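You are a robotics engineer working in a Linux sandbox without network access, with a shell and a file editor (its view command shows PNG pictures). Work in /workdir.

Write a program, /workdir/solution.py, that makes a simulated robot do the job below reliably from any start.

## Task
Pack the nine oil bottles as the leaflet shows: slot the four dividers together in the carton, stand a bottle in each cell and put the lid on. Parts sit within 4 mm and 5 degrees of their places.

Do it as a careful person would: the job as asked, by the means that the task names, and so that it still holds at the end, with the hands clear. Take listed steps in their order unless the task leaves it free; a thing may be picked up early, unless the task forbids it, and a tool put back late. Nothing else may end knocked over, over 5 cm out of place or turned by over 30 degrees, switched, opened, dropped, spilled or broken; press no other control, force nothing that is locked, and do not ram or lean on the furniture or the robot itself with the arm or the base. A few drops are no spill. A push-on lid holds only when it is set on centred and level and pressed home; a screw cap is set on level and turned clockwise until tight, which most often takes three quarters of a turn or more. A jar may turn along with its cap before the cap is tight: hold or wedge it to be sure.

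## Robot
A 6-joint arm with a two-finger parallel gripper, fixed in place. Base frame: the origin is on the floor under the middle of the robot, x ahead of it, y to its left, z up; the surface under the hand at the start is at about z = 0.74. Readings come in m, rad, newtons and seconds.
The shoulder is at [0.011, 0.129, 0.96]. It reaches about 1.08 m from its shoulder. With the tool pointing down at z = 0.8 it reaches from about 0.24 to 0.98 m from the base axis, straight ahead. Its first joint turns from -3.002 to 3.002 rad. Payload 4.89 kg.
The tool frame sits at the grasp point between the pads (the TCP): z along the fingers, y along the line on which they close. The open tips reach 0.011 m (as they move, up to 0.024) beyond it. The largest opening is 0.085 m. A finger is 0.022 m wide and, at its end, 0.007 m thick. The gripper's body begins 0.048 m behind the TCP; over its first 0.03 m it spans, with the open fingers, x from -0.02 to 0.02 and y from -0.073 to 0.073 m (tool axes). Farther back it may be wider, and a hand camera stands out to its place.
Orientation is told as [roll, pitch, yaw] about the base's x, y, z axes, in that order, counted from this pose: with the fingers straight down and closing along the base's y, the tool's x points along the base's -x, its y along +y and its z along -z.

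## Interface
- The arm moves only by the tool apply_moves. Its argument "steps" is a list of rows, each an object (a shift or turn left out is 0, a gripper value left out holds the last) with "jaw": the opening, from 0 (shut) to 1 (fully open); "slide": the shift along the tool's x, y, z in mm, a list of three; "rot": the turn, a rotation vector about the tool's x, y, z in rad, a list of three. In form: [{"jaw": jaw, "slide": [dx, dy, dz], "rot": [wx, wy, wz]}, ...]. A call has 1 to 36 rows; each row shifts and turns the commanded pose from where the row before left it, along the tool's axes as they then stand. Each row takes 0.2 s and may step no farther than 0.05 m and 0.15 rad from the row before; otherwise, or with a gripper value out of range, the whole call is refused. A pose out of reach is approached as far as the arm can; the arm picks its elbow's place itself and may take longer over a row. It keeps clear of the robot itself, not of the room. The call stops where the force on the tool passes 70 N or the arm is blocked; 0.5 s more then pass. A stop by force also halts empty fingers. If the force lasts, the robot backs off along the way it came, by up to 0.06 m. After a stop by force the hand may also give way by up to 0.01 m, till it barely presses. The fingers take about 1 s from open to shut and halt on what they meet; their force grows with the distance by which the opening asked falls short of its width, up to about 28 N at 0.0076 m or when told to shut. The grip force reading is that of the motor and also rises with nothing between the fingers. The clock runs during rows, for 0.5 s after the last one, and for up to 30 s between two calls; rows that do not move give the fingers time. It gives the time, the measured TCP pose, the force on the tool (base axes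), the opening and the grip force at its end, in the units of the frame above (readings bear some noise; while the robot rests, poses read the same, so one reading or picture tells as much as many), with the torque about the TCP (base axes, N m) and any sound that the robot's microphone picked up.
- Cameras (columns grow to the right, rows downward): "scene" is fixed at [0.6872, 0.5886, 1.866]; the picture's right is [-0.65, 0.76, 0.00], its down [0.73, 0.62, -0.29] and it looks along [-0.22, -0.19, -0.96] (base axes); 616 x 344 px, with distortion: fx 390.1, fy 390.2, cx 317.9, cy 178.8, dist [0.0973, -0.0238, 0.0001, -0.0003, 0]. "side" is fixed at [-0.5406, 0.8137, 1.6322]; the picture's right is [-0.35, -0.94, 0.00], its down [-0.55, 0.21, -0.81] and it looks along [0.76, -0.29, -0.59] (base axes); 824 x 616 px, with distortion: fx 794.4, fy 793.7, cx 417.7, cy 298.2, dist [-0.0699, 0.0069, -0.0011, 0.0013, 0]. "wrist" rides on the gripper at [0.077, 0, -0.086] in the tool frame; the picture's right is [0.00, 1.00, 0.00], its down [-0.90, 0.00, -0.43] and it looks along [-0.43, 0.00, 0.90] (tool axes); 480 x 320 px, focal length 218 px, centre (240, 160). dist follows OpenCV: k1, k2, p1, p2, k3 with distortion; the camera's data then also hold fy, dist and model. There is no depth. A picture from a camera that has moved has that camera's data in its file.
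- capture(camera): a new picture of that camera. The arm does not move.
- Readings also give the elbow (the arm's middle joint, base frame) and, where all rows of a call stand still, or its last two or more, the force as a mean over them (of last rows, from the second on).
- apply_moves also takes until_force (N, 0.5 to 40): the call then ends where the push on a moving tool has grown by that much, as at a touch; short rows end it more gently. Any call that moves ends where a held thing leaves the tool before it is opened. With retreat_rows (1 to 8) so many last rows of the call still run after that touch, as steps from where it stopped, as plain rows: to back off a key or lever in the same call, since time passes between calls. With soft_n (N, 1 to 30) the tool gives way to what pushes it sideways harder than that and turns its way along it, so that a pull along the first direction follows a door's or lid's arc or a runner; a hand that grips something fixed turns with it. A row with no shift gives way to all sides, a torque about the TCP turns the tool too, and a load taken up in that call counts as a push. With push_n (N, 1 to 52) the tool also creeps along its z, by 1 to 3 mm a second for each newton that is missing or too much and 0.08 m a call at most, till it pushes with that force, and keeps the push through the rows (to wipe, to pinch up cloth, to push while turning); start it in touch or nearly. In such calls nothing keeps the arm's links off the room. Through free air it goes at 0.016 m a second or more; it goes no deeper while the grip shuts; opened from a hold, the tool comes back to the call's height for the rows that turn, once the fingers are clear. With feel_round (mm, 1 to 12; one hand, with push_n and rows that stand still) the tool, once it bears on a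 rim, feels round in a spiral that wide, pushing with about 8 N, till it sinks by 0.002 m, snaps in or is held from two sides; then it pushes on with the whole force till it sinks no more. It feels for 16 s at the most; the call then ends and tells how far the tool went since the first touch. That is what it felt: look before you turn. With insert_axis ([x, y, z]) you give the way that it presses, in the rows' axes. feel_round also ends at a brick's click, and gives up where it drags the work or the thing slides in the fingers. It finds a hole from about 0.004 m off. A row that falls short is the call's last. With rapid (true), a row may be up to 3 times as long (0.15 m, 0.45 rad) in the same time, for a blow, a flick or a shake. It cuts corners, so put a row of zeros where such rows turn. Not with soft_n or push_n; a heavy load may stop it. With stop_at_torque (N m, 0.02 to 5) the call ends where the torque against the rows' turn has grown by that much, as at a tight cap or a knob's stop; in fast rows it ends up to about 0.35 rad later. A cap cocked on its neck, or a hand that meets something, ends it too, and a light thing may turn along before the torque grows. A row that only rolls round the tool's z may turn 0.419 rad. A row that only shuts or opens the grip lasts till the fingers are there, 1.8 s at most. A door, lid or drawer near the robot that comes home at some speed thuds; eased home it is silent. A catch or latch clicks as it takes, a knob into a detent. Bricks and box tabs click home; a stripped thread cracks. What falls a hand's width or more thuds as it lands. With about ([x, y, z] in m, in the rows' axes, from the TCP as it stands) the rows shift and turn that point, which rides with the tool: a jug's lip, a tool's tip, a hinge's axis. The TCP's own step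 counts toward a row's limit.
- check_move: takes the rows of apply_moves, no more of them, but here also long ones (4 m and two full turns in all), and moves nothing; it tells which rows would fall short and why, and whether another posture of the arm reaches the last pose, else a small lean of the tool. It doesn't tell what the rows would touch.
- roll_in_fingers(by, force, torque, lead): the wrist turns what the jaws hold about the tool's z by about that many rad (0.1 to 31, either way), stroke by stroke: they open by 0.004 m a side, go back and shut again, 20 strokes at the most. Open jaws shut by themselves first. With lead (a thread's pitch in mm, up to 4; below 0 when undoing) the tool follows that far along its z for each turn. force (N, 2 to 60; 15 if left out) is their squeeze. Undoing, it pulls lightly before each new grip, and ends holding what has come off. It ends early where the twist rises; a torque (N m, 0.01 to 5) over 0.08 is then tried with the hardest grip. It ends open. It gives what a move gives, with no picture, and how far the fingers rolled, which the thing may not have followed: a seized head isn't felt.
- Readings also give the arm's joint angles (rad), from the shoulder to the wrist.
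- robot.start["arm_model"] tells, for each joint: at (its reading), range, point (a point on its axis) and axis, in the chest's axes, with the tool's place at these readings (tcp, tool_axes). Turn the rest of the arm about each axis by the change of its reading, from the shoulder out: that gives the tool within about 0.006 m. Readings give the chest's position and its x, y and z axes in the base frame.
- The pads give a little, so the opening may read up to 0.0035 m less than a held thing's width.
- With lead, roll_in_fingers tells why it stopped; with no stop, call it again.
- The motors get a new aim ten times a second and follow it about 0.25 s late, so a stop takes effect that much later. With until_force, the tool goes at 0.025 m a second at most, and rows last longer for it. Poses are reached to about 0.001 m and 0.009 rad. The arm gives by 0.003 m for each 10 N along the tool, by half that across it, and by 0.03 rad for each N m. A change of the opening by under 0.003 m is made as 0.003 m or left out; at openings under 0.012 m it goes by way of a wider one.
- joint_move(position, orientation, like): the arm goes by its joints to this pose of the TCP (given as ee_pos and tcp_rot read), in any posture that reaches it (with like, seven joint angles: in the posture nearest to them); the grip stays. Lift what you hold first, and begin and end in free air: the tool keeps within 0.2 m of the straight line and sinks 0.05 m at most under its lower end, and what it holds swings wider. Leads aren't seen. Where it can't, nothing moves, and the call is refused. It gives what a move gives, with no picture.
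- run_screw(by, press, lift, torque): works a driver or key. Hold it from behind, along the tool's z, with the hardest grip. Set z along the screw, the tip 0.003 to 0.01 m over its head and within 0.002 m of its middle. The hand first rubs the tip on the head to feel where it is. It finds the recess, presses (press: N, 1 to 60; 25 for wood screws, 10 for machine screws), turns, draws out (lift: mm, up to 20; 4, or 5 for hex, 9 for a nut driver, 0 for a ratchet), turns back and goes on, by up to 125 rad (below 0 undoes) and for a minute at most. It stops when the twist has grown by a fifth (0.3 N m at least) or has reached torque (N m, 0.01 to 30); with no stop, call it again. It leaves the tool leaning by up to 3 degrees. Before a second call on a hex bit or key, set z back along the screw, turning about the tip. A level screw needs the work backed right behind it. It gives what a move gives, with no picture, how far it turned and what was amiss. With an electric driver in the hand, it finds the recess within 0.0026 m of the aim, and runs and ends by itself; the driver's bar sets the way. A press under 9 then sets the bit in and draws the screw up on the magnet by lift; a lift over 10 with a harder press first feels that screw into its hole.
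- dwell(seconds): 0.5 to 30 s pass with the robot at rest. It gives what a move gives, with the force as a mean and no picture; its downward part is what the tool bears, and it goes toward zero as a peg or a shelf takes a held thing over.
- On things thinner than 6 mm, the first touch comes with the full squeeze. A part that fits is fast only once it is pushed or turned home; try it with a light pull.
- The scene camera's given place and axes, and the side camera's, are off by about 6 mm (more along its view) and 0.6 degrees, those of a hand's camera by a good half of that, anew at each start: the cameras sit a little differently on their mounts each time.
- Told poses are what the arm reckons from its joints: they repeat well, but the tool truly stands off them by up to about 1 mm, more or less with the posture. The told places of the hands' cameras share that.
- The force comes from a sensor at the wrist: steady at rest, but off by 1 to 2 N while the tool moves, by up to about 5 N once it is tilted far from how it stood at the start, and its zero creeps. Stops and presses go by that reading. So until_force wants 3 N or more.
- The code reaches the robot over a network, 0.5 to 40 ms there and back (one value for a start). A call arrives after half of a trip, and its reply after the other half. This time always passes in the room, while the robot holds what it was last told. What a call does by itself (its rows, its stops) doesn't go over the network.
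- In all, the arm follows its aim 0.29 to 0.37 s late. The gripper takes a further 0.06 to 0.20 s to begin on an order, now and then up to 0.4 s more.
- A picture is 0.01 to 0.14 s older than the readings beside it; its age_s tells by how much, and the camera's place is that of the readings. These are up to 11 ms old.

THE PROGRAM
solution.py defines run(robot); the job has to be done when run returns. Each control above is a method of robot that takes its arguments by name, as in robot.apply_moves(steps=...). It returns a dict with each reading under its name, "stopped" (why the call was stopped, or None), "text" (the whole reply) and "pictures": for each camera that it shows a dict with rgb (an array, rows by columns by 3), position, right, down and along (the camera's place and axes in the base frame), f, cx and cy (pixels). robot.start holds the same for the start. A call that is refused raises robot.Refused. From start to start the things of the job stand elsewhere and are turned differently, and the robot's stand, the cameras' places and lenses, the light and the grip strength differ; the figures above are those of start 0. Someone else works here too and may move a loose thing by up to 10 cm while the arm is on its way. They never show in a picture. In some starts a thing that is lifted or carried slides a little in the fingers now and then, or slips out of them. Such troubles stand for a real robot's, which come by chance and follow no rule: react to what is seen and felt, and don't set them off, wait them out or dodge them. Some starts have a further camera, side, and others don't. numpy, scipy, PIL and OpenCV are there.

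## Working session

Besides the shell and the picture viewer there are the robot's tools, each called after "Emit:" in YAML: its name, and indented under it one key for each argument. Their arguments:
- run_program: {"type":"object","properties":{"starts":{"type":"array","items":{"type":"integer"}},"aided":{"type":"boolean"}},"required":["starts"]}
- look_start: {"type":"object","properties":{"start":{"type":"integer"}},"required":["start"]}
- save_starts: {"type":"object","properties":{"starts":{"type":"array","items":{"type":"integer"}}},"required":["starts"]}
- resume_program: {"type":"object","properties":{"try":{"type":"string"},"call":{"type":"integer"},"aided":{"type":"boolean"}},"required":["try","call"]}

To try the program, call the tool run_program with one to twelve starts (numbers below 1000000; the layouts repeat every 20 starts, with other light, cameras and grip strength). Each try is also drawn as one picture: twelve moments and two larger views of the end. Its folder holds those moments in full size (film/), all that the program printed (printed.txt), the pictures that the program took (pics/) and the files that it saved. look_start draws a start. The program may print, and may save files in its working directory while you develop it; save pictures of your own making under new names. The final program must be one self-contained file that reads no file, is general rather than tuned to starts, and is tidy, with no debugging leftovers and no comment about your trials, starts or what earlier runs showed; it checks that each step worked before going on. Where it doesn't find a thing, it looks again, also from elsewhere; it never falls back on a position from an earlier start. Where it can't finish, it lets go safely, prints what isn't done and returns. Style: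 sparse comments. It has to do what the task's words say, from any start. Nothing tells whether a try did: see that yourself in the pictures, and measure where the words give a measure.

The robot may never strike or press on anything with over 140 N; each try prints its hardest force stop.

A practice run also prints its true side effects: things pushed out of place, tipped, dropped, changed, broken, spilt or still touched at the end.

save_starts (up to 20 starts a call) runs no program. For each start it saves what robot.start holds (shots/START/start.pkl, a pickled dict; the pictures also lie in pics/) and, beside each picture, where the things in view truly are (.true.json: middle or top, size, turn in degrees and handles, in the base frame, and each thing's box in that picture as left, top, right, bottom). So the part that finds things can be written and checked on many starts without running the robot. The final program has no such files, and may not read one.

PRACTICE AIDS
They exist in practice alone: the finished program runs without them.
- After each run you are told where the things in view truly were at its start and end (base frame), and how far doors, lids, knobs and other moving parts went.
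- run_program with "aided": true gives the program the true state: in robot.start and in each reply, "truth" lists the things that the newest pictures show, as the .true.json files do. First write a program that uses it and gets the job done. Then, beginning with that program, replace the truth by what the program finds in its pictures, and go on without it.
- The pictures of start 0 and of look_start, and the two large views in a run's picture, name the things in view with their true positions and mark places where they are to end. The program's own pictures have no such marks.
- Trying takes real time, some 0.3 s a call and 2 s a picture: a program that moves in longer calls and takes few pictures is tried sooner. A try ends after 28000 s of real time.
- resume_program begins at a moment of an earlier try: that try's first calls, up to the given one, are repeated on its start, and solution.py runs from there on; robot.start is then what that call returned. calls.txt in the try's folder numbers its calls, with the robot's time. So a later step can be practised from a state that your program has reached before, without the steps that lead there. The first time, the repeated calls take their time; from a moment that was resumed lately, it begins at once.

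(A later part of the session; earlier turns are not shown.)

View /workdir/v/a.png

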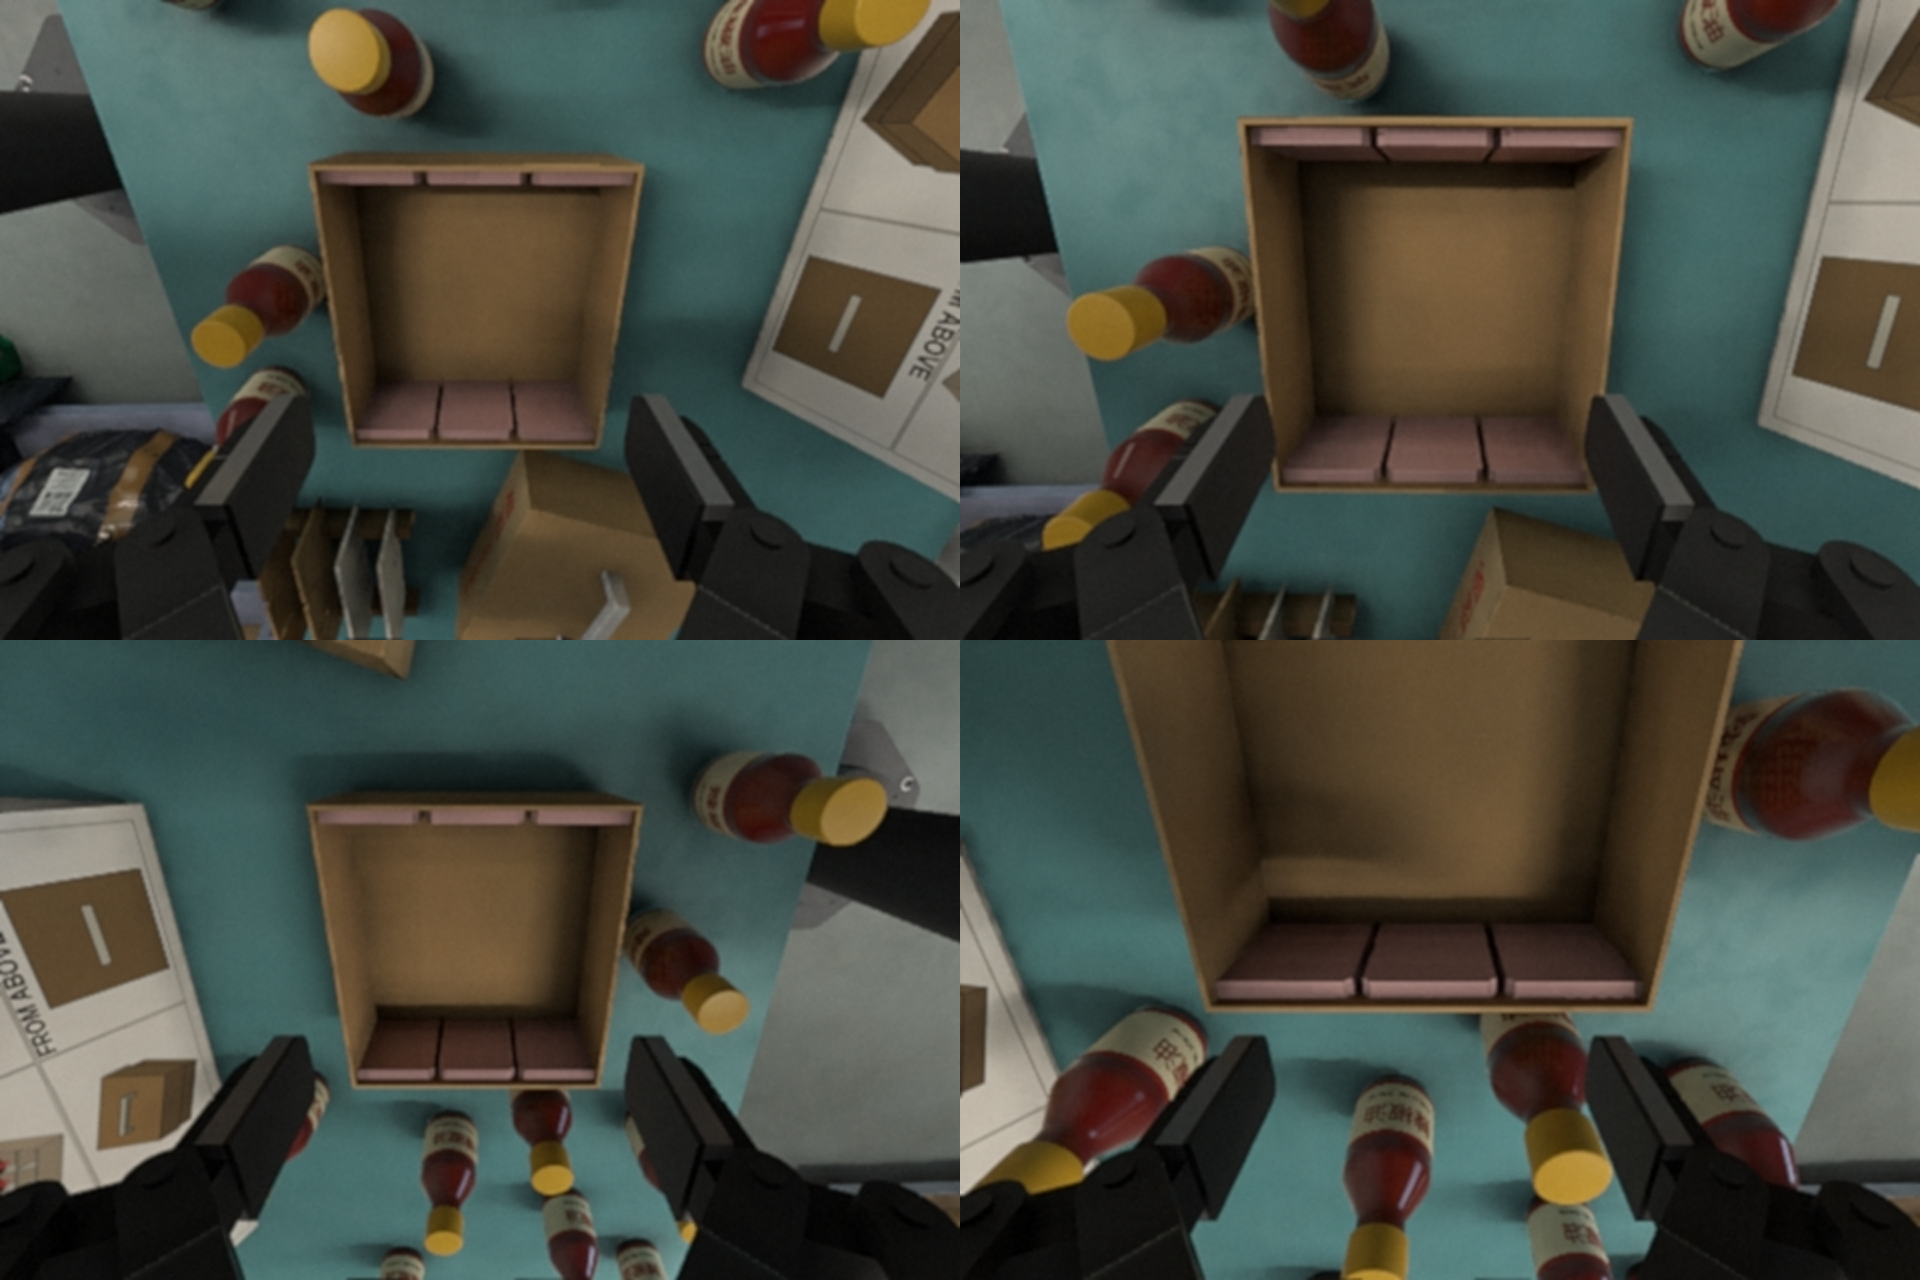

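View /workdir/v/b.png

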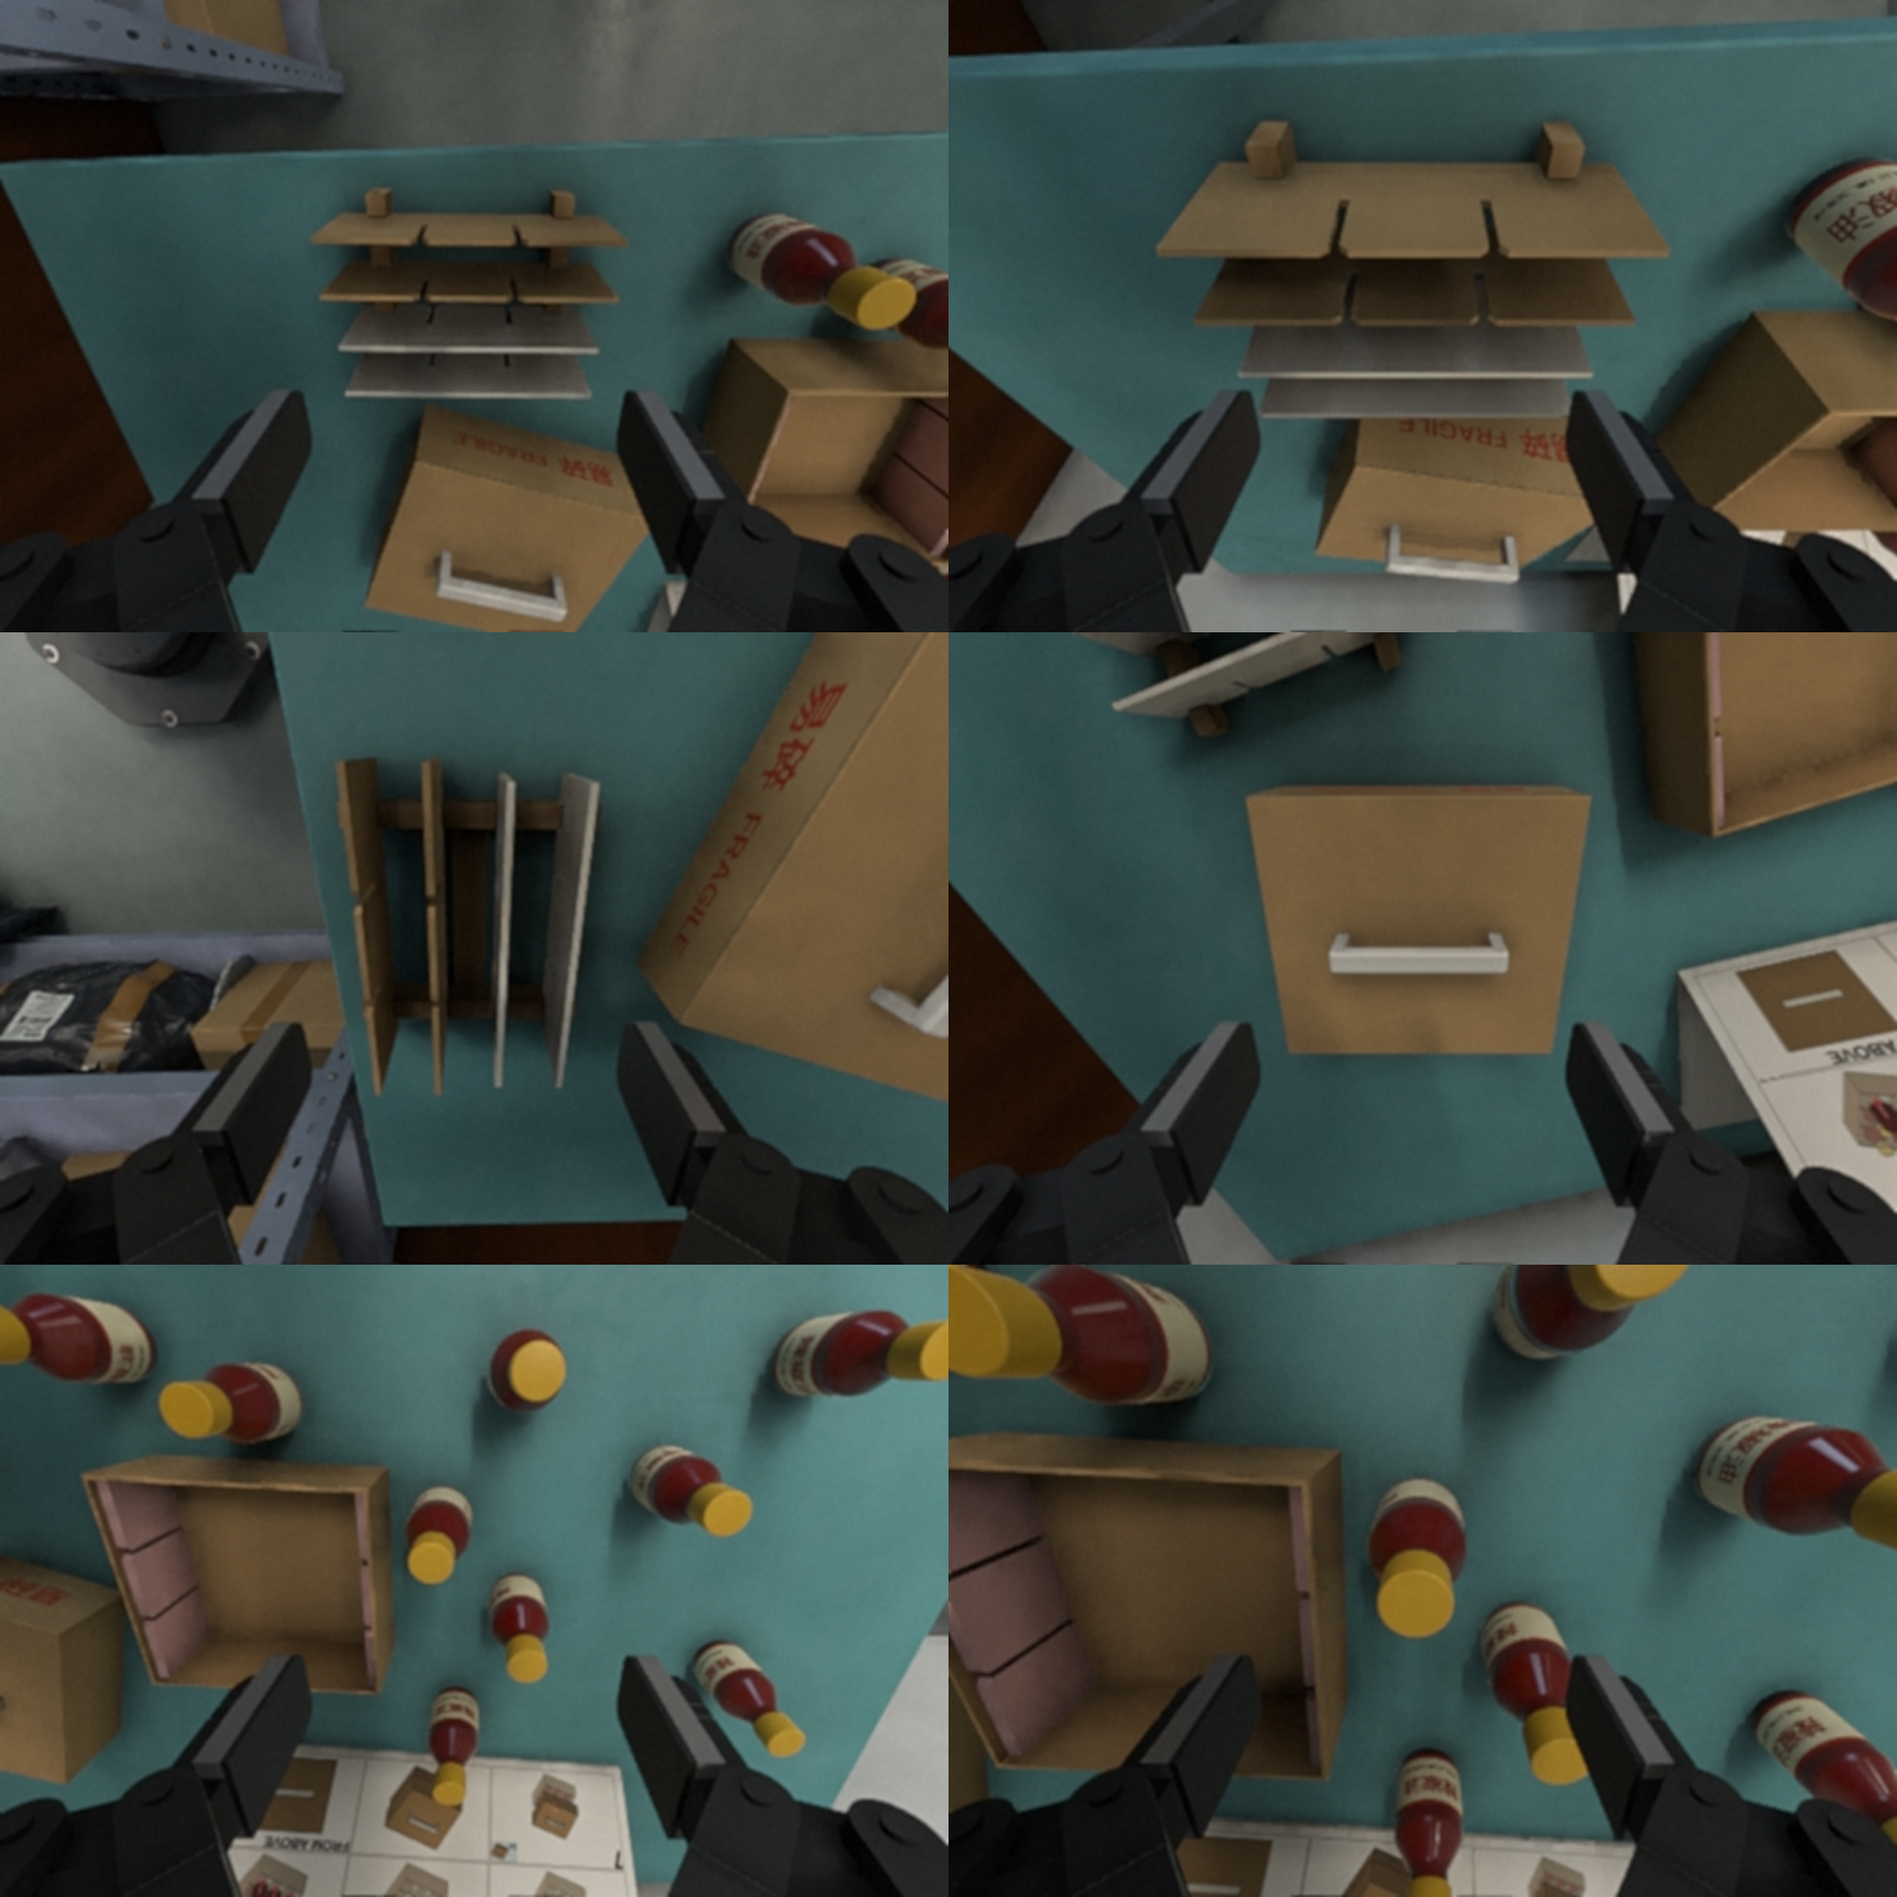

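```bash
cd /workdir; cat > dev/k1.py <<'EOF'
import pickle,numpy as np
from scipy.spatial.transform import Rotation as Rot
np.set_printoptions(precision=4,suppress=True,linewidth=200)
st,L=pickle.load(open('runs/003_start0/log.pkl','rb'))
R0=np.diag([-1.,1,-1])
am=st['arm_model']
def fk(q):
    p=np.array(am['tcp']);R=np.array(am['tool_axes']).T
    for i in reversed(range(7)):
        Q=Rot.from_rotvec(np.array(am['axis'][i])*(q[i]-am['at'][i])).as_matrix();c=np.array(am['point'][i])
        p=Q@(p-c)+c;R=Q@R
    return p+np.array(st['chest position']),R
for tag,s,r in L:
    p=np.array(r['ee_pos']);R=Rot.from_euler('xyz',r['tcp_rot']).as_matrix()@R0
    w=s['pictures']['wrist'];C=np.array([w['right'],w['down'],w['along']]).T
    pf,Rf=fk(r['joint angles'])
    print(tag,R.T@(w['position']-p),Rot.from_matrix(R.T@C).as_rotvec(),np.abs(C.T@C-np.eye(3)).max(),w['age_s'],(pf-p)*1000,Rot.from_matrix(Rf@R.T).as_rotvec(), r['contact_force'],r['moment'])
print(L[0][2].keys(), L[0][2]['text'])
for s in range(20):
    d=pickle.load(open(f'shots/{s}/start.pkl','rb'))
    p=np.array(d['ee_pos']);R=Rot.from_euler('xyz',d['tcp_rot']).as_matrix()@R0
    w=d['pictures']['wrist'];C=np.array([w['right'],w['down'],w['along']]).T
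    a=d['arm_model'];Rm=np.array(a['tool_axes']).T
    P=np.array(a['point'])
    print(s,R.T@(w['position']-p),Rot.from_matrix(R.T@C).as_rotvec(),Rm.T@(w['position']-p),Rot.from_matrix(Rm.T@C).as_rotvec(),P[0],np.linalg.norm(np.diff(np.vstack([P,a['tcp']]),axis=0),axis=1))
EOF
python3 dev/k1.py
```

```text
carton [ 0.0774  0.0005 -0.0866] [-0.3478 -0.3486  1.5425] 0.00013718000000007002 0.068 [ 0.4177 -0.1727 -0.0666] [ 0.    -0.001 -0.001] [-0.3, 0.1, 0.8] [0.0, -0.04, 0.02]
carton [ 0.0773  0.0005 -0.0862] [-0.3477 -0.3494  1.5431] 8.934999999998805e-05 0.073 [ 0.1967 -0.6073 -0.0607] [-0.0001 -0.0004 -0.0026] [-0.1, 0.6, -0.2] [-0.08, -0.01, 0.01]
carton [ 0.0763  0.0007 -0.0864] [-0.3491 -0.3469  1.5421] 7.044999999994417e-05 0.068 [-0.2934  0.4258  0.1119] [ 0.0012 -0.0003  0.001 ] [0.8, 0.3, 0.0] [-0.03, 0.11, 0.0]
carton [ 0.0763 -0.0002 -0.0866] [-0.3509 -0.3484  1.5424] 0.0001749399999999568 0.096 [0.0211 0.0824 0.8404] [ 0.0004 -0.0011 -0.    ] [0.0, -0.1, 0.6] [0.01, 0.01, 0.0]
groove [ 0.0764 -0.0005 -0.0866] [-0.3511 -0.3485  1.5425] 0.0001297900000000185 0.093 [ 0.2446 -0.0405 -0.0968] [-0.0001 -0.0002 -0.    ] [0.7, -0.5, 0.8] [0.07, 0.09, 0.01]
carton [ 0.0764  0.0008 -0.0865] [-0.349  -0.348   1.5417] 0.00010308999999986135 0.098 [-0.174   0.5662  0.0542] [ 0.0001 -0.0019  0.001 ] [0.0, -0.1, 0.7] [0.01, 0.0, -0.01]
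stand [ 0.0764  0.0008 -0.0867] [-0.3491 -0.3468  1.5426] 0.00010940000000003725 0.098 [-0.4733  0.6278 -0.2301] [ 0.0007  0.0006 -0.    ] [-0.1, -0.3, 0.3] [0.06, 0.0, 0.0]
stand [ 0.0762  0.0005 -0.0862] [-0.3483 -0.3473  1.543 ] 5.430000000002998e-05 0.095 [-0.3477  0.2243  0.1338] [-0.0004 -0.0003  0.0001] [0.8, -2.1, 1.0] [0.24, 0.15, 0.09]
stand [ 0.0773  0.0006 -0.0866] [-0.3461 -0.3498  1.5415] 0.00015018000000011078 0.089 [0.1488 0.2676 0.657 ] [-0.0007 -0.0011 -0.    ] [0.1, -1.0, 0.0] [0.16, 0.01, -0.01]
lid [ 0.0764  0.0009 -0.0866] [-0.3479 -0.3472  1.5429] 0.0001328599999999014 0.068 [-0.04    0.5525  0.242 ] [ 0.0001  0.0003 -0.    ] [-0.2, -0.9, 0.7] [0.15, -0.05, 0.0]
lid [ 0.0777  0.0001 -0.0867] [-0.3484 -0.3501  1.543 ] 0.00017423999999999218 0.096 [-1.0412  0.8115 -0.4767] [-0.0001  0.0012 -0.    ] [0.3, -0.1, 0.5] [0.03, 0.04, -0.01]
bottles [ 0.0764  0.0004 -0.0863] [-0.3485 -0.3475  1.5416] 6.700000000003925e-05 0.068 [-0.0255  0.0439 -0.2897] [-0.0002 -0.0003  0.001 ] [-0.1, -0.9, 0.4] [0.14, -0.03, 0.02]
bottles [ 0.0762  0.0004 -0.087 ] [-0.3484 -0.3462  1.5426] 0.00013143999999987166 0.098 [-0.3676  0.244  -0.1451] [-0.0015  0.0014  0.001 ] [0.1, 0.2, 0.5] [-0.01, 0.01, 0.01]
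dict_keys(['stopped', 'text', 'time', 'ee_pos', 'tcp_rot', 'contact_force', 'mean force', 'moment', 'grip_width', 'gripper_force', 'joint angles', 'elbow', 'chest position', 'chest axes', 'truth', 'pictures']) time: 3.0
ee_pos: [0.5413, 0.4803, 0.9572]
tcp_rot: [0.002, -0.002, -0.818]
contact_force: [-0.3, 0.1, 0.8]
mean force: [-0.2, -0.15, 0.62]
moment: [0.0, -0.04, 0.02]
grip_width: 0.0852
gripper_force: 0.1
joint angles: [0.586, 0.487, 0.0, 1.44, 1.93, 1.573, 1.405]
elbow: [0.2221, 0.116, 1.3359]
chest position: [-0.0002, 0.0001, 0.9599]
chest axes: [[1.0, 0.0, 0.0], [0.0, 1.0, 0.0], [0.0, 0.0, 1.0]]
0 [ 0.0774  0.0008 -0.0863] [-0.3487 -0.3492  1.5412] [ 0.0773  0.0008 -0.0864] [-0.3477 -0.348   1.542 ] [0.06 0.   0.  ] [0.1379 0.     0.4447 0.3921 0.127  0.1414 0.142 ]
1 [ 0.0765  0.0005 -0.0866] [-0.3473 -0.3493  1.5434] [ 0.0765  0.0005 -0.0866] [-0.3476 -0.3492  1.5436] [0.06 0.   0.  ] [0.138  0.     0.4447 0.392  0.1271 0.1414 0.1421]
2 [ 0.0768  0.0006 -0.0866] [-0.348  -0.348   1.5451] [ 0.0768  0.0006 -0.0866] [-0.3485 -0.348   1.545 ] [0.06 0.   0.  ] [0.138  0.     0.4448 0.392  0.127  0.1414 0.1421]
3 [ 0.0773  0.0003 -0.0867] [-0.3477 -0.3501  1.5424] [ 0.0773  0.0002 -0.0867] [-0.3478 -0.3498  1.542 ] [0.06 0.   0.  ] [0.138  0.     0.4447 0.3919 0.127  0.1414 0.142 ]
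4 [ 0.0768 -0.0005 -0.0864] [-0.3493 -0.3501  1.5423] [ 0.0768 -0.0005 -0.0864] [-0.3491 -0.3503  1.5423] [0.06 0.   0.  ] [0.138  0.     0.4447 0.392  0.127  0.1414 0.142 ]
5 [ 0.0773 -0.0006 -0.0865] [-0.3477 -0.3486  1.5416] [ 0.0773 -0.0006 -0.0865] [-0.3477 -0.349   1.5419] [0.06 0.   0.  ] [0.138  0.     0.4447 0.392  0.127  0.1414 0.142 ]
6 [ 0.0762 -0.0005 -0.0867] [-0.3498 -0.3489  1.5421] [ 0.0762 -0.0004 -0.0867] [-0.3486 -0.3493  1.5424] [0.06 0.   0.  ] [0.138  0.     0.4448 0.392  0.1271 0.1414 0.1421]
7 [ 0.0778  0.0001 -0.0863] [-0.35   -0.3488  1.5415] [ 0.0778  0.0001 -0.0863] [-0.3498 -0.3487  1.5415] [0.06 0.   0.  ] [0.138  0.     0.4447 0.392  0.1271 0.1414 0.142 ]
8 [ 0.0763  0.     -0.0865] [-0.3498 -0.3493  1.5424] [ 0.0764  0.     -0.0864] [-0.3501 -0.35    1.5423] [0.06 0.   0.  ] [0.138  0.     0.4448 0.392  0.127  0.1414 0.142 ]
9 [ 0.0769  0.0006 -0.0863] [-0.3494 -0.3469  1.5423] [ 0.077   0.0007 -0.0863] [-0.3492 -0.348   1.5421] [0.06 0.   0.  ] [0.138  0.     0.4447 0.392  0.127  0.1414 0.1421]
10 [ 0.0761 -0.0002 -0.0867] [-0.3497 -0.348   1.5432] [ 0.0762 -0.0001 -0.0866] [-0.3502 -0.3488  1.5436] [0.06 0.   0.  ] [0.138  0.     0.4447 0.392  0.127  0.1414 0.1421]
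11 [ 0.0767 -0.0011 -0.0865] [-0.3487 -0.3474  1.5429] [ 0.0767 -0.0011 -0.0865] [-0.349  -0.3478  1.5427] [0.06 0.   0.  ] [0.138  0.     0.4447 0.392  0.127  0.1415 0.142 ]
12 [ 0.0764  0.0001 -0.0866] [-0.3484 -0.3474  1.5435] [ 0.0765  0.0001 -0.0865] [-0.3486 -0.3482  1.5429] [0.06 0.   0.  ] [0.138  0.     0.4448 0.3921 0.1271 0.1414 0.1421]
13 [ 0.0773  0.0009 -0.0869] [-0.3486 -0.3502  1.5433] [ 0.0774  0.0008 -0.0868] [-0.3495 -0.3503  1.5427] [0.06 0.   0.  ] [0.138  0.     0.4448 0.392  0.127  0.1415 0.142 ]
14 [ 0.0763  0.0004 -0.0863] [-0.3493 -0.348   1.543 ] [ 0.0762  0.0003 -0.0864] [-0.3487 -0.3472  1.5424] [0.06 0.   0.  ] [0.138  0.     0.4447 0.392  0.127  0.1414 0.1421]
15 [ 0.0771 -0.0005 -0.0867] [-0.3488 -0.347   1.5417] [ 0.0771 -0.0005 -0.0867] [-0.3488 -0.3469  1.5422] [0.06 0.   0.  ] [0.138  0.     0.4447 0.392  0.127  0.1413 0.1421]
16 [ 0.0761  0.0004 -0.0866] [-0.3486 -0.3492  1.542 ] [ 0.0761  0.0004 -0.0866] [-0.3485 -0.349   1.5419] [0.06 0.   0.  ] [0.138  0.     0.4447 0.392  0.127  0.1414 0.1421]
17 [ 0.0763  0.0006 -0.0865] [-0.3505 -0.3504  1.5428] [ 0.0763  0.0006 -0.0865] [-0.3498 -0.3508  1.5417] [0.06 0.   0.  ] [0.138  0.     0.4447 0.3921 0.127  0.1415 0.142 ]
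18 [ 0.077   0.0003 -0.0864] [-0.3499 -0.3479  1.5417] [ 0.0771  0.0003 -0.0863] [-0.35   -0.3487  1.5415] [0.06 0.   0.  ] [0.138  0.     0.4447 0.392  0.127  0.1414 0.142 ]
19 [ 0.0771 -0.0008 -0.0867] [-0.3476 -0.3492  1.5433] [ 0.0771 -0.001  -0.0867] [-0.348  -0.3488  1.5423] [0.06 0.   0.  ] [0.138  0.     0.4447 0.392  0.127  0.1415 0.142 ]
```

```bash
cd /workdir; python3 -c "
import cv2,glob,numpy as np
fs=sorted(glob.glob('runs/003_start0/pics/*wrist.png'))[-13:]
def c(i,x0,y0,w,h,k): 
    im=cv2.imread(fs[i])[y0:y0+h,x0:x0+w].astype(float)*1.6
    return cv2.resize(np.clip(im,0,255).astype(np.uint8),None,fx=k,fy=k,interpolation=cv2.INTER_NEAREST)
a=c(0,145,68,190,40,8); b=c(4,115,155,240,40,8)[:,:1520]; d=c(7,100,95,190,45,8)
im=cv2.imread('shots/13/pics/000_side.png')[0:190,0:190].astype(float)*2
e=cv2.resize(np.clip(im,0,255).astype(np.uint8),None,fx=2,fy=2,interpolation=cv2.INTER_CUBIC)
cv2.imwrite('v/a.png',np.vstack([a,b,d]))
ims=[]
for s,x,y in [(13,10,100),(0,380,0),(14,530,0),(10,500,0),(12,540,170),(3,560,220)]:
    im=cv2.imread(f'shots/{s}/pics/000_side.png')[y:y+220,x:x+170]/255.
    ims.append(cv2.resize((im**0.55*255).astype(np.uint8),None,fx=2,fy=2,interpolation=cv2.INTER_CUBIC))
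cv2.imwrite('v/b.png',np.hstack(ims))
"
```

```text
(no output)
```

View /workdir/v/a.png

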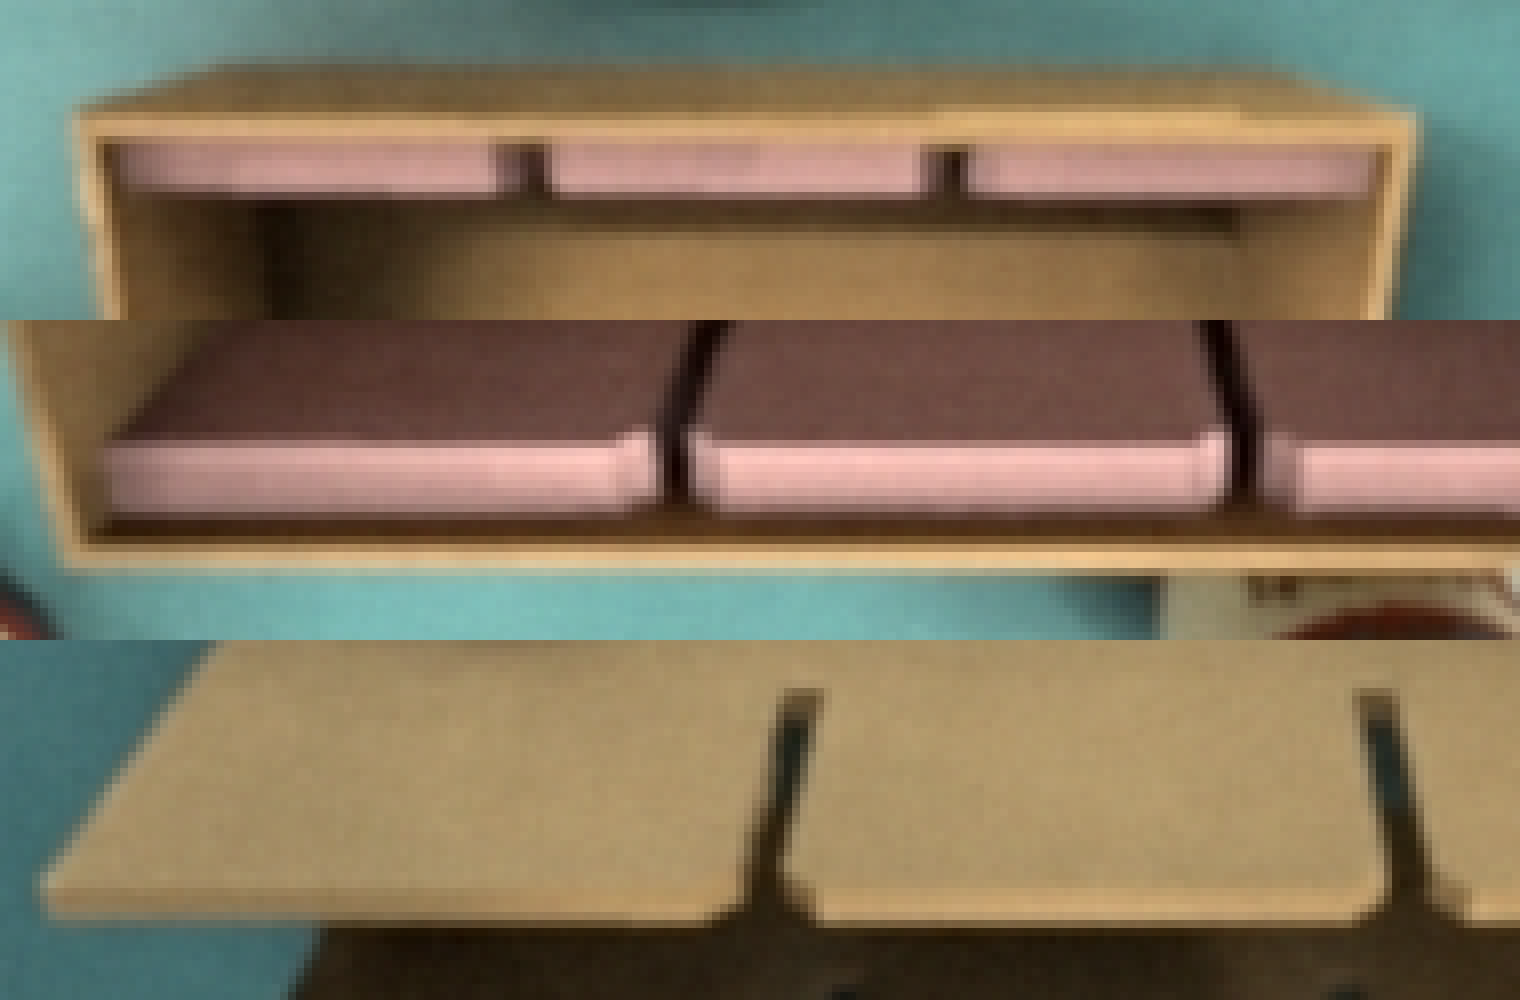

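View /workdir/v/b.png

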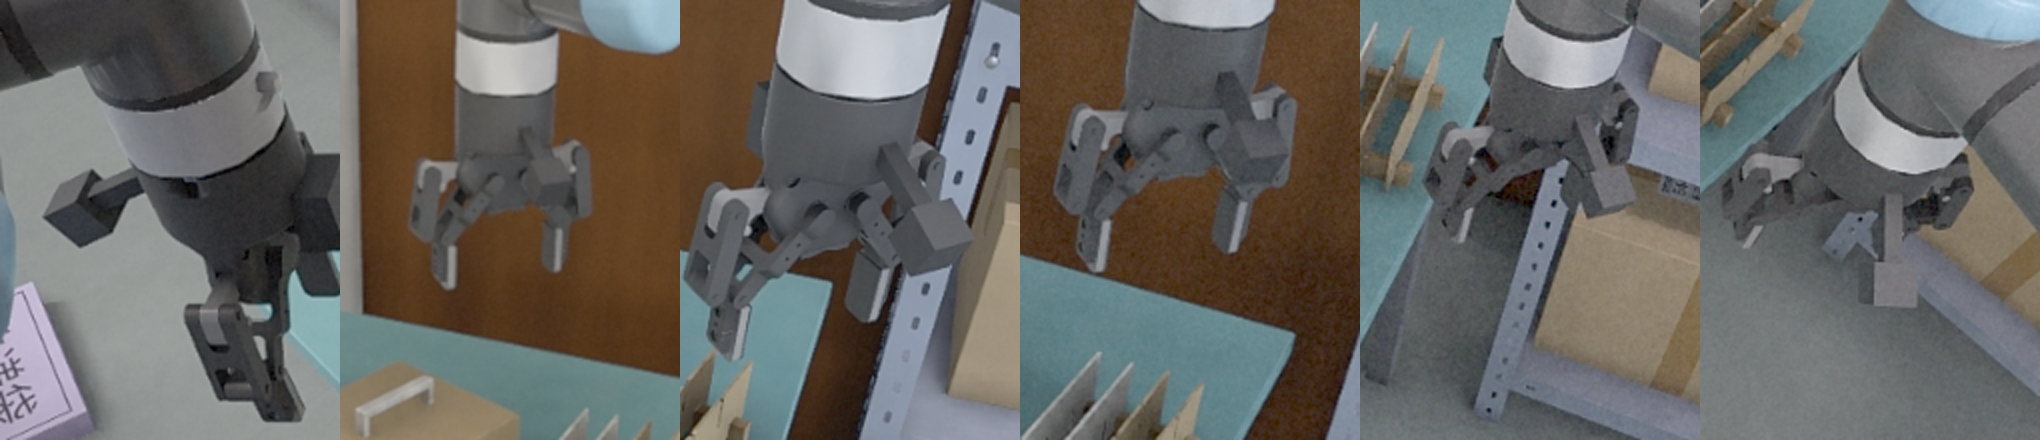

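View /workdir/runs/003_start0/film.png

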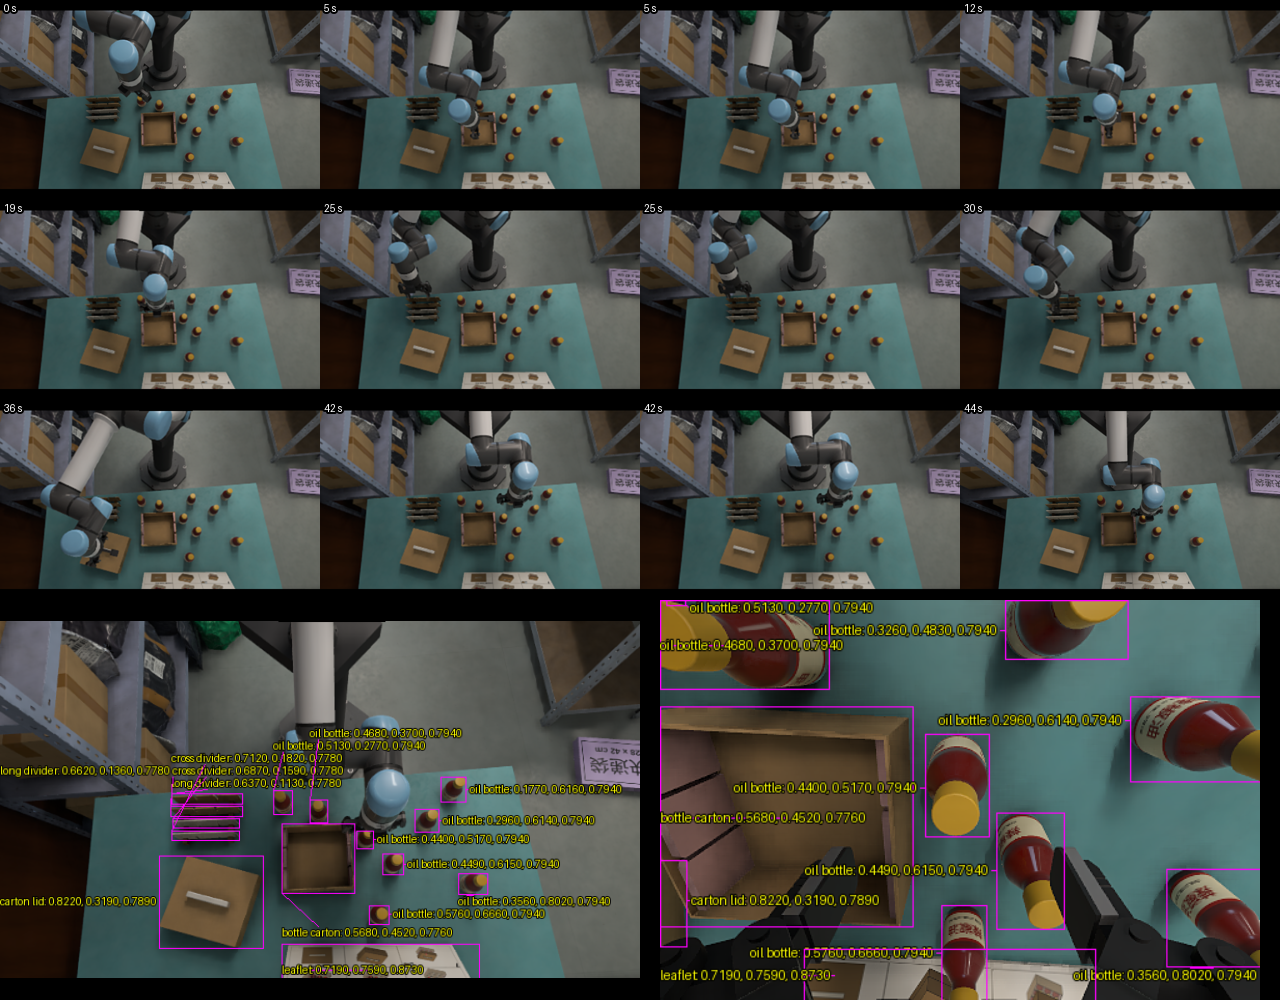

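```bash
cd /workdir; cat > dev/kin.py <<'EOF'
import numpy as np
from scipy.spatial.transform import Rotation
DOWN = np.diag([-1.0, 1.0, -1.0])
UP = np.array([0.0, 0.0, 1.0])
def turn(v):
    return Rotation.from_rotvec(v).as_matrix()
def rotvec(R):
    return Rotation.from_matrix(R).as_rotvec()
def wrap(a, period=2 * np.pi):
    return (a + period / 2) % period - period / 2
class Kin:
    UPPER, FORE, SIDE, HAND, TOOL = 0.425, 0.392, 0.134, 0.1, 0.242
    def __init__(self, start):
        model = start["arm_model"]
        self.base = np.array(start["chest position"]) + model["point"][0]
        self.range = np.delete(np.array(model["range"]), 2, axis=0)
    def ik(self, p, R):
        z = R[:, 2]
        w = p - self.TOOL * z - self.base
        q1 = np.arctan2(w[1], w[0]) - np.arcsin(min(1, self.SIDE / np.hypot(w[0], w[1])))
        u, n = np.array([np.cos(q1), np.sin(q1), 0]), np.array([-np.sin(q1), np.cos(q1), 0])
        d = np.cross(z, n); d /= np.linalg.norm(d)
        w = w - self.HAND * d
        r, h = w @ u, w[2]
        c = (r * r + h * h - self.UPPER**2 - self.FORE**2) / (2 * self.UPPER * self.FORE)
        if abs(c) > 1: return None
        q3 = np.arccos(c)
        q2 = np.arctan2(r, h) - np.arctan2(self.FORE * np.sin(q3), self.UPPER + self.FORE * c)
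        q4 = q2 + q3 + np.arctan2(d[2], d @ u)
        q5 = np.arccos(z @ n)
        q6 = np.arctan2(R[:, 1] @ d, -R[:, 0] @ d)
        return np.array([q1, q2, q3, q4, q5, q6])
EOF
cat > dev/k2.py <<'EOF'
import sys; sys.path.insert(0,'dev')
from kin import *
import pickle
np.set_printoptions(precision=4,suppress=True,linewidth=200)
st,L=pickle.load(open('runs/003_start0/log.pkl','rb'))
K=Kin(st)
for tag,s,r in L:
    p=np.array(r['ee_pos']);R=Rotation.from_euler('xyz',r['tcp_rot']).as_matrix()@DOWN
    q=np.delete(r['joint angles'],2)
    print(q, K.ik(p,R)-q)
am=st['arm_model'];P=np.array(am['point']);A=np.array(am['axis'])
n=A[1]
print([(P[i]-P[0])@n for i in range(7)], P[5]-P[4], (P[6]-P[5])@A[5],(np.array(am['tcp'])-P[5])@A[6])
def fk(q):
    q=np.insert(q,2,0)
    p=np.array(am['tcp']);R=np.array(am['tool_axes']).T
    for i in reversed(range(7)):
        Q=turn(np.array(am['axis'][i])*(q[i]-am['at'][i]));c=np.array(am['point'][i])
        p=Q@(p-c)+c;R=Q@R
    return p+np.array(st['chest position']),R
for i in range(6):
    q=np.array([.4,.9,.7,1.9,1.57,0])+np.random.uniform(-.4,.4,6);q[5]=np.random.uniform(-3,3)
    print(q,K.ik(*fk(q))-q)
EOF
python3 dev/k2.py
```

```text
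[0.586 0.487 1.44  1.93  1.573 1.405] [ 0.0003 -0.0003 -0.     -0.001  -0.0006 -0.0007]
[0.452 0.534 1.48  1.955 1.381 1.267] [ 0.0008  0.0006 -0.0014 -0.0013 -0.0002 -0.0019]
[ 0.513  0.398  1.571  1.969  1.567 -0.236] [-0.0005  0.0005 -0.0006 -0.0009  0.0009  0.0005]
[ 0.473  0.492  1.429  1.922  1.571 -1.845] [-0.0001  0.001   0.0003  0.0003 -0.0002 -0.0001]
[ 0.644  0.585  1.536  2.121  1.571 -1.674] [ 0.0003 -0.0003  0.0002 -0.0002 -0.0002  0.0003]
[ 0.51   0.347  1.569  1.92   1.569 -0.25 ] [-0.0013  0.0002 -0.0007 -0.002  -0.0009 -0.0003]
[-0.021  0.302  1.705  2.009  1.573 -0.773] [-0.0008  0.0004 -0.001   0.0002  0.0007 -0.0008]
[-0.134  0.335  2.028  2.585  1.306 -0.852] [-0.0005  0.0009 -0.0011 -0.0005 -0.0005 -0.0003]
[0.044 0.408 1.684 2.096 1.569 0.864] [-0.0008  0.0006  0.0007  0.0003 -0.0008 -0.0008]
[ 0.225  0.744  0.963  1.705  1.573 -0.206] [-0.0007 -0.0005  0.0015  0.0014  0.0002 -0.0007]
[0.264 0.871 0.803 1.67  1.567 1.391] [-0.0013  0.0008 -0.0026 -0.0005  0.0002 -0.0013]
[ 0.764  0.312  1.571  1.888  1.573 -0.033] [-0.0003 -0.0002 -0.0005 -0.0007 -0.0004  0.0007]
[ 0.728  0.473  1.63   2.101  1.573 -0.07 ] [-0.0008 -0.0009  0.0015  0.0028 -0.0002  0.0002]
[np.float64(0.0), np.float64(0.13793841999999998), np.float64(0.13793841999999998), np.float64(0.0070023399999999975), np.float64(0.007001459999999982), np.float64(0.13396201999999996), np.float64(0.13412780000000002)] [-0.0448  0.1188  0.    ] -0.09999910999999996 0.24199619000000003
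[0.4166 0.7925 0.375  1.6233 1.2469 0.7332] [-0.0001  0.0001 -0.0003 -0.0001 -0.     -0.0001]
[ 0.2111  0.6037  0.3819  2.079   1.2608 -0.6158] [-0.      0.0004 -0.0009 -0.0005  0.0001 -0.    ]
[0.6277 0.9879 0.9278 2.2922 1.8746 1.9661] [-0.     -0.0001  0.0003  0.0002 -0.     -0.    ]
[0.2725 1.0133 0.6741 2.0512 1.7717 0.4169] [-0.0001  0.     -0.0002 -0.0001 -0.     -0.0001]
[ 0.7263  1.0615  0.6763  1.5425  1.9143 -2.5481] [ 0.     -0.0001  0.      0.0001 -0.0001  0.    ]
[ 0.3734  0.8679  1.0808  2.2773  1.284  -2.6326] [ 0.0001 -0.0001  0.0001  0.0001  0.      0.0001]
```

```bash
cd /workdir; cat > dev/x2.py <<'EOF'
import sys; sys.path.insert(0,'/workdir/dev')
from kin import *
import pickle, time
np.set_printoptions(precision=2,suppress=True,linewidth=200)
def rz(a): return turn([0,0,a])
def ry(a): return turn([0,a,0])
LOG=[]
def pose(r): return np.array(r['ee_pos']), Rotation.from_euler('xyz',r['tcp_rot']).as_matrix()@DOWN
def run(robot):
    st=robot.start; last=[st]; cmd=list(pose(st))
    tr={}
    for t in st['truth']: tr.setdefault(t['name'],[]).append(t)
    def go(p,R,jaw=None,step=0.04,base='cmd',tag='',**kw):
        p0,Ra=cmd if base=='cmd' else pose(last[0])
        rv=rotvec(Ra.T@R)
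        n=int(max(1,np.ceil(np.linalg.norm(p-p0)/step),np.ceil(np.linalg.norm(rv)/0.14)))
        rows=[];Rc=Ra
        for i in range(n):
            rows.append(dict(slide=list(Rc.T@(p-p0)/n*1000),rot=list(rv/n)))
            if jaw is not None: rows[-1]['jaw']=jaw
            Rc=Rc@turn(rv/n)
        r=robot.apply_moves(steps=rows,**kw); last[0]=r; cmd[:]=p,R
        p1,R1=pose(r)
        print(tag,'go',n,(p1-p)*1000,rotvec(R1@R.T)*1000,r['stopped'],'t',r['time'],r['contact_force'],r['grip_width'],r['gripper_force'],r['joint angles'][3])
        return r
    def snap(tag,cam='wrist'):
        r=robot.capture(camera=cam); LOG.append((tag,r,last[0])); return r
    p,R=pose(st)
    for i in range(4): go(p,R,tag='zero')
    for i in range(8): go(p+[0.0003*(i+1),0,0],R,tag='x.3')
    for i in range(6): go(p+[0.0024,0.0003*(i+1),0],R,tag='y.3')
    for i in range(6): go(p+[0.0024,0.0018,0],rz(0.003*(i+1))@R,tag='rz')
    for i in range(10):
        go(np.array([0.55,0.3,1.05])+np.random.uniform(-.1,.1,3),rz(np.random.uniform(-1,1))@ry(np.random.uniform(-.3,.3))@DOWN,tag='big')
    for i in range(3): go(*cmd,tag='zero')
    for x in [0.85,0.88,0.9,0.91,0.92,0.925,0.93]:
        go(np.array([x,0.2,0.96]),DOWN,tag='far')
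    go(np.array([.7,.2,0.96]),DOWN,base='meas')
    for j in [0.6,0.4,0.3,0.2,0.1,0.0,0.25]:
        go(*cmd,jaw=j,tag='jaw %g'%j); snap('jaw')
    print(last[0]['text'])
    d=tr['long divider'][0]; dp=np.array(d['centre']); Rd=rz(np.radians(d['yaw']))@DOWN
    go(dp+[0,0,0.12],Rd); snap('div'); go(dp+[0,0,0.07],Rd); snap('div')
    go(dp+[0,0,0.032],Rd,step=0.01); snap('div')
    r=go(*cmd,jaw=0); print(r['text']); snap('held')
    go(dp+[0,0,0.13],Rd,step=0.02); snap('held'); snap('held','side'); snap('held','scene')
    c=tr['bottle carton'][0]; cp=np.array(c['centre']); Rc=rz(np.radians(c['yaw']))
    t=cp+Rc@[0,0.0275,0]
    t[2]=0.93; go(t,Rc@DOWN); snap('held')
    t=t.copy();t[2]=0.885; go(t,Rc@DOWN); snap('held')
    for z in [0.87,0.85,0.80]:
        t=t.copy();t[2]=z; r=go(t,Rc@DOWN,step=0.005,until_force=5); print(r['text']); snap('ins')
        if r['stopped']: break
    r=go(*cmd,jaw=0.2); snap('rel')
    p,R=pose(r); go(p+[0,0,.12],R,base='meas'); print(snap('rel')['truth'])
    pickle.dump((st,LOG),open('log.pkl','wb'))
EOF
cp dev/x2.py solution.py
```

```text
(no output)
```

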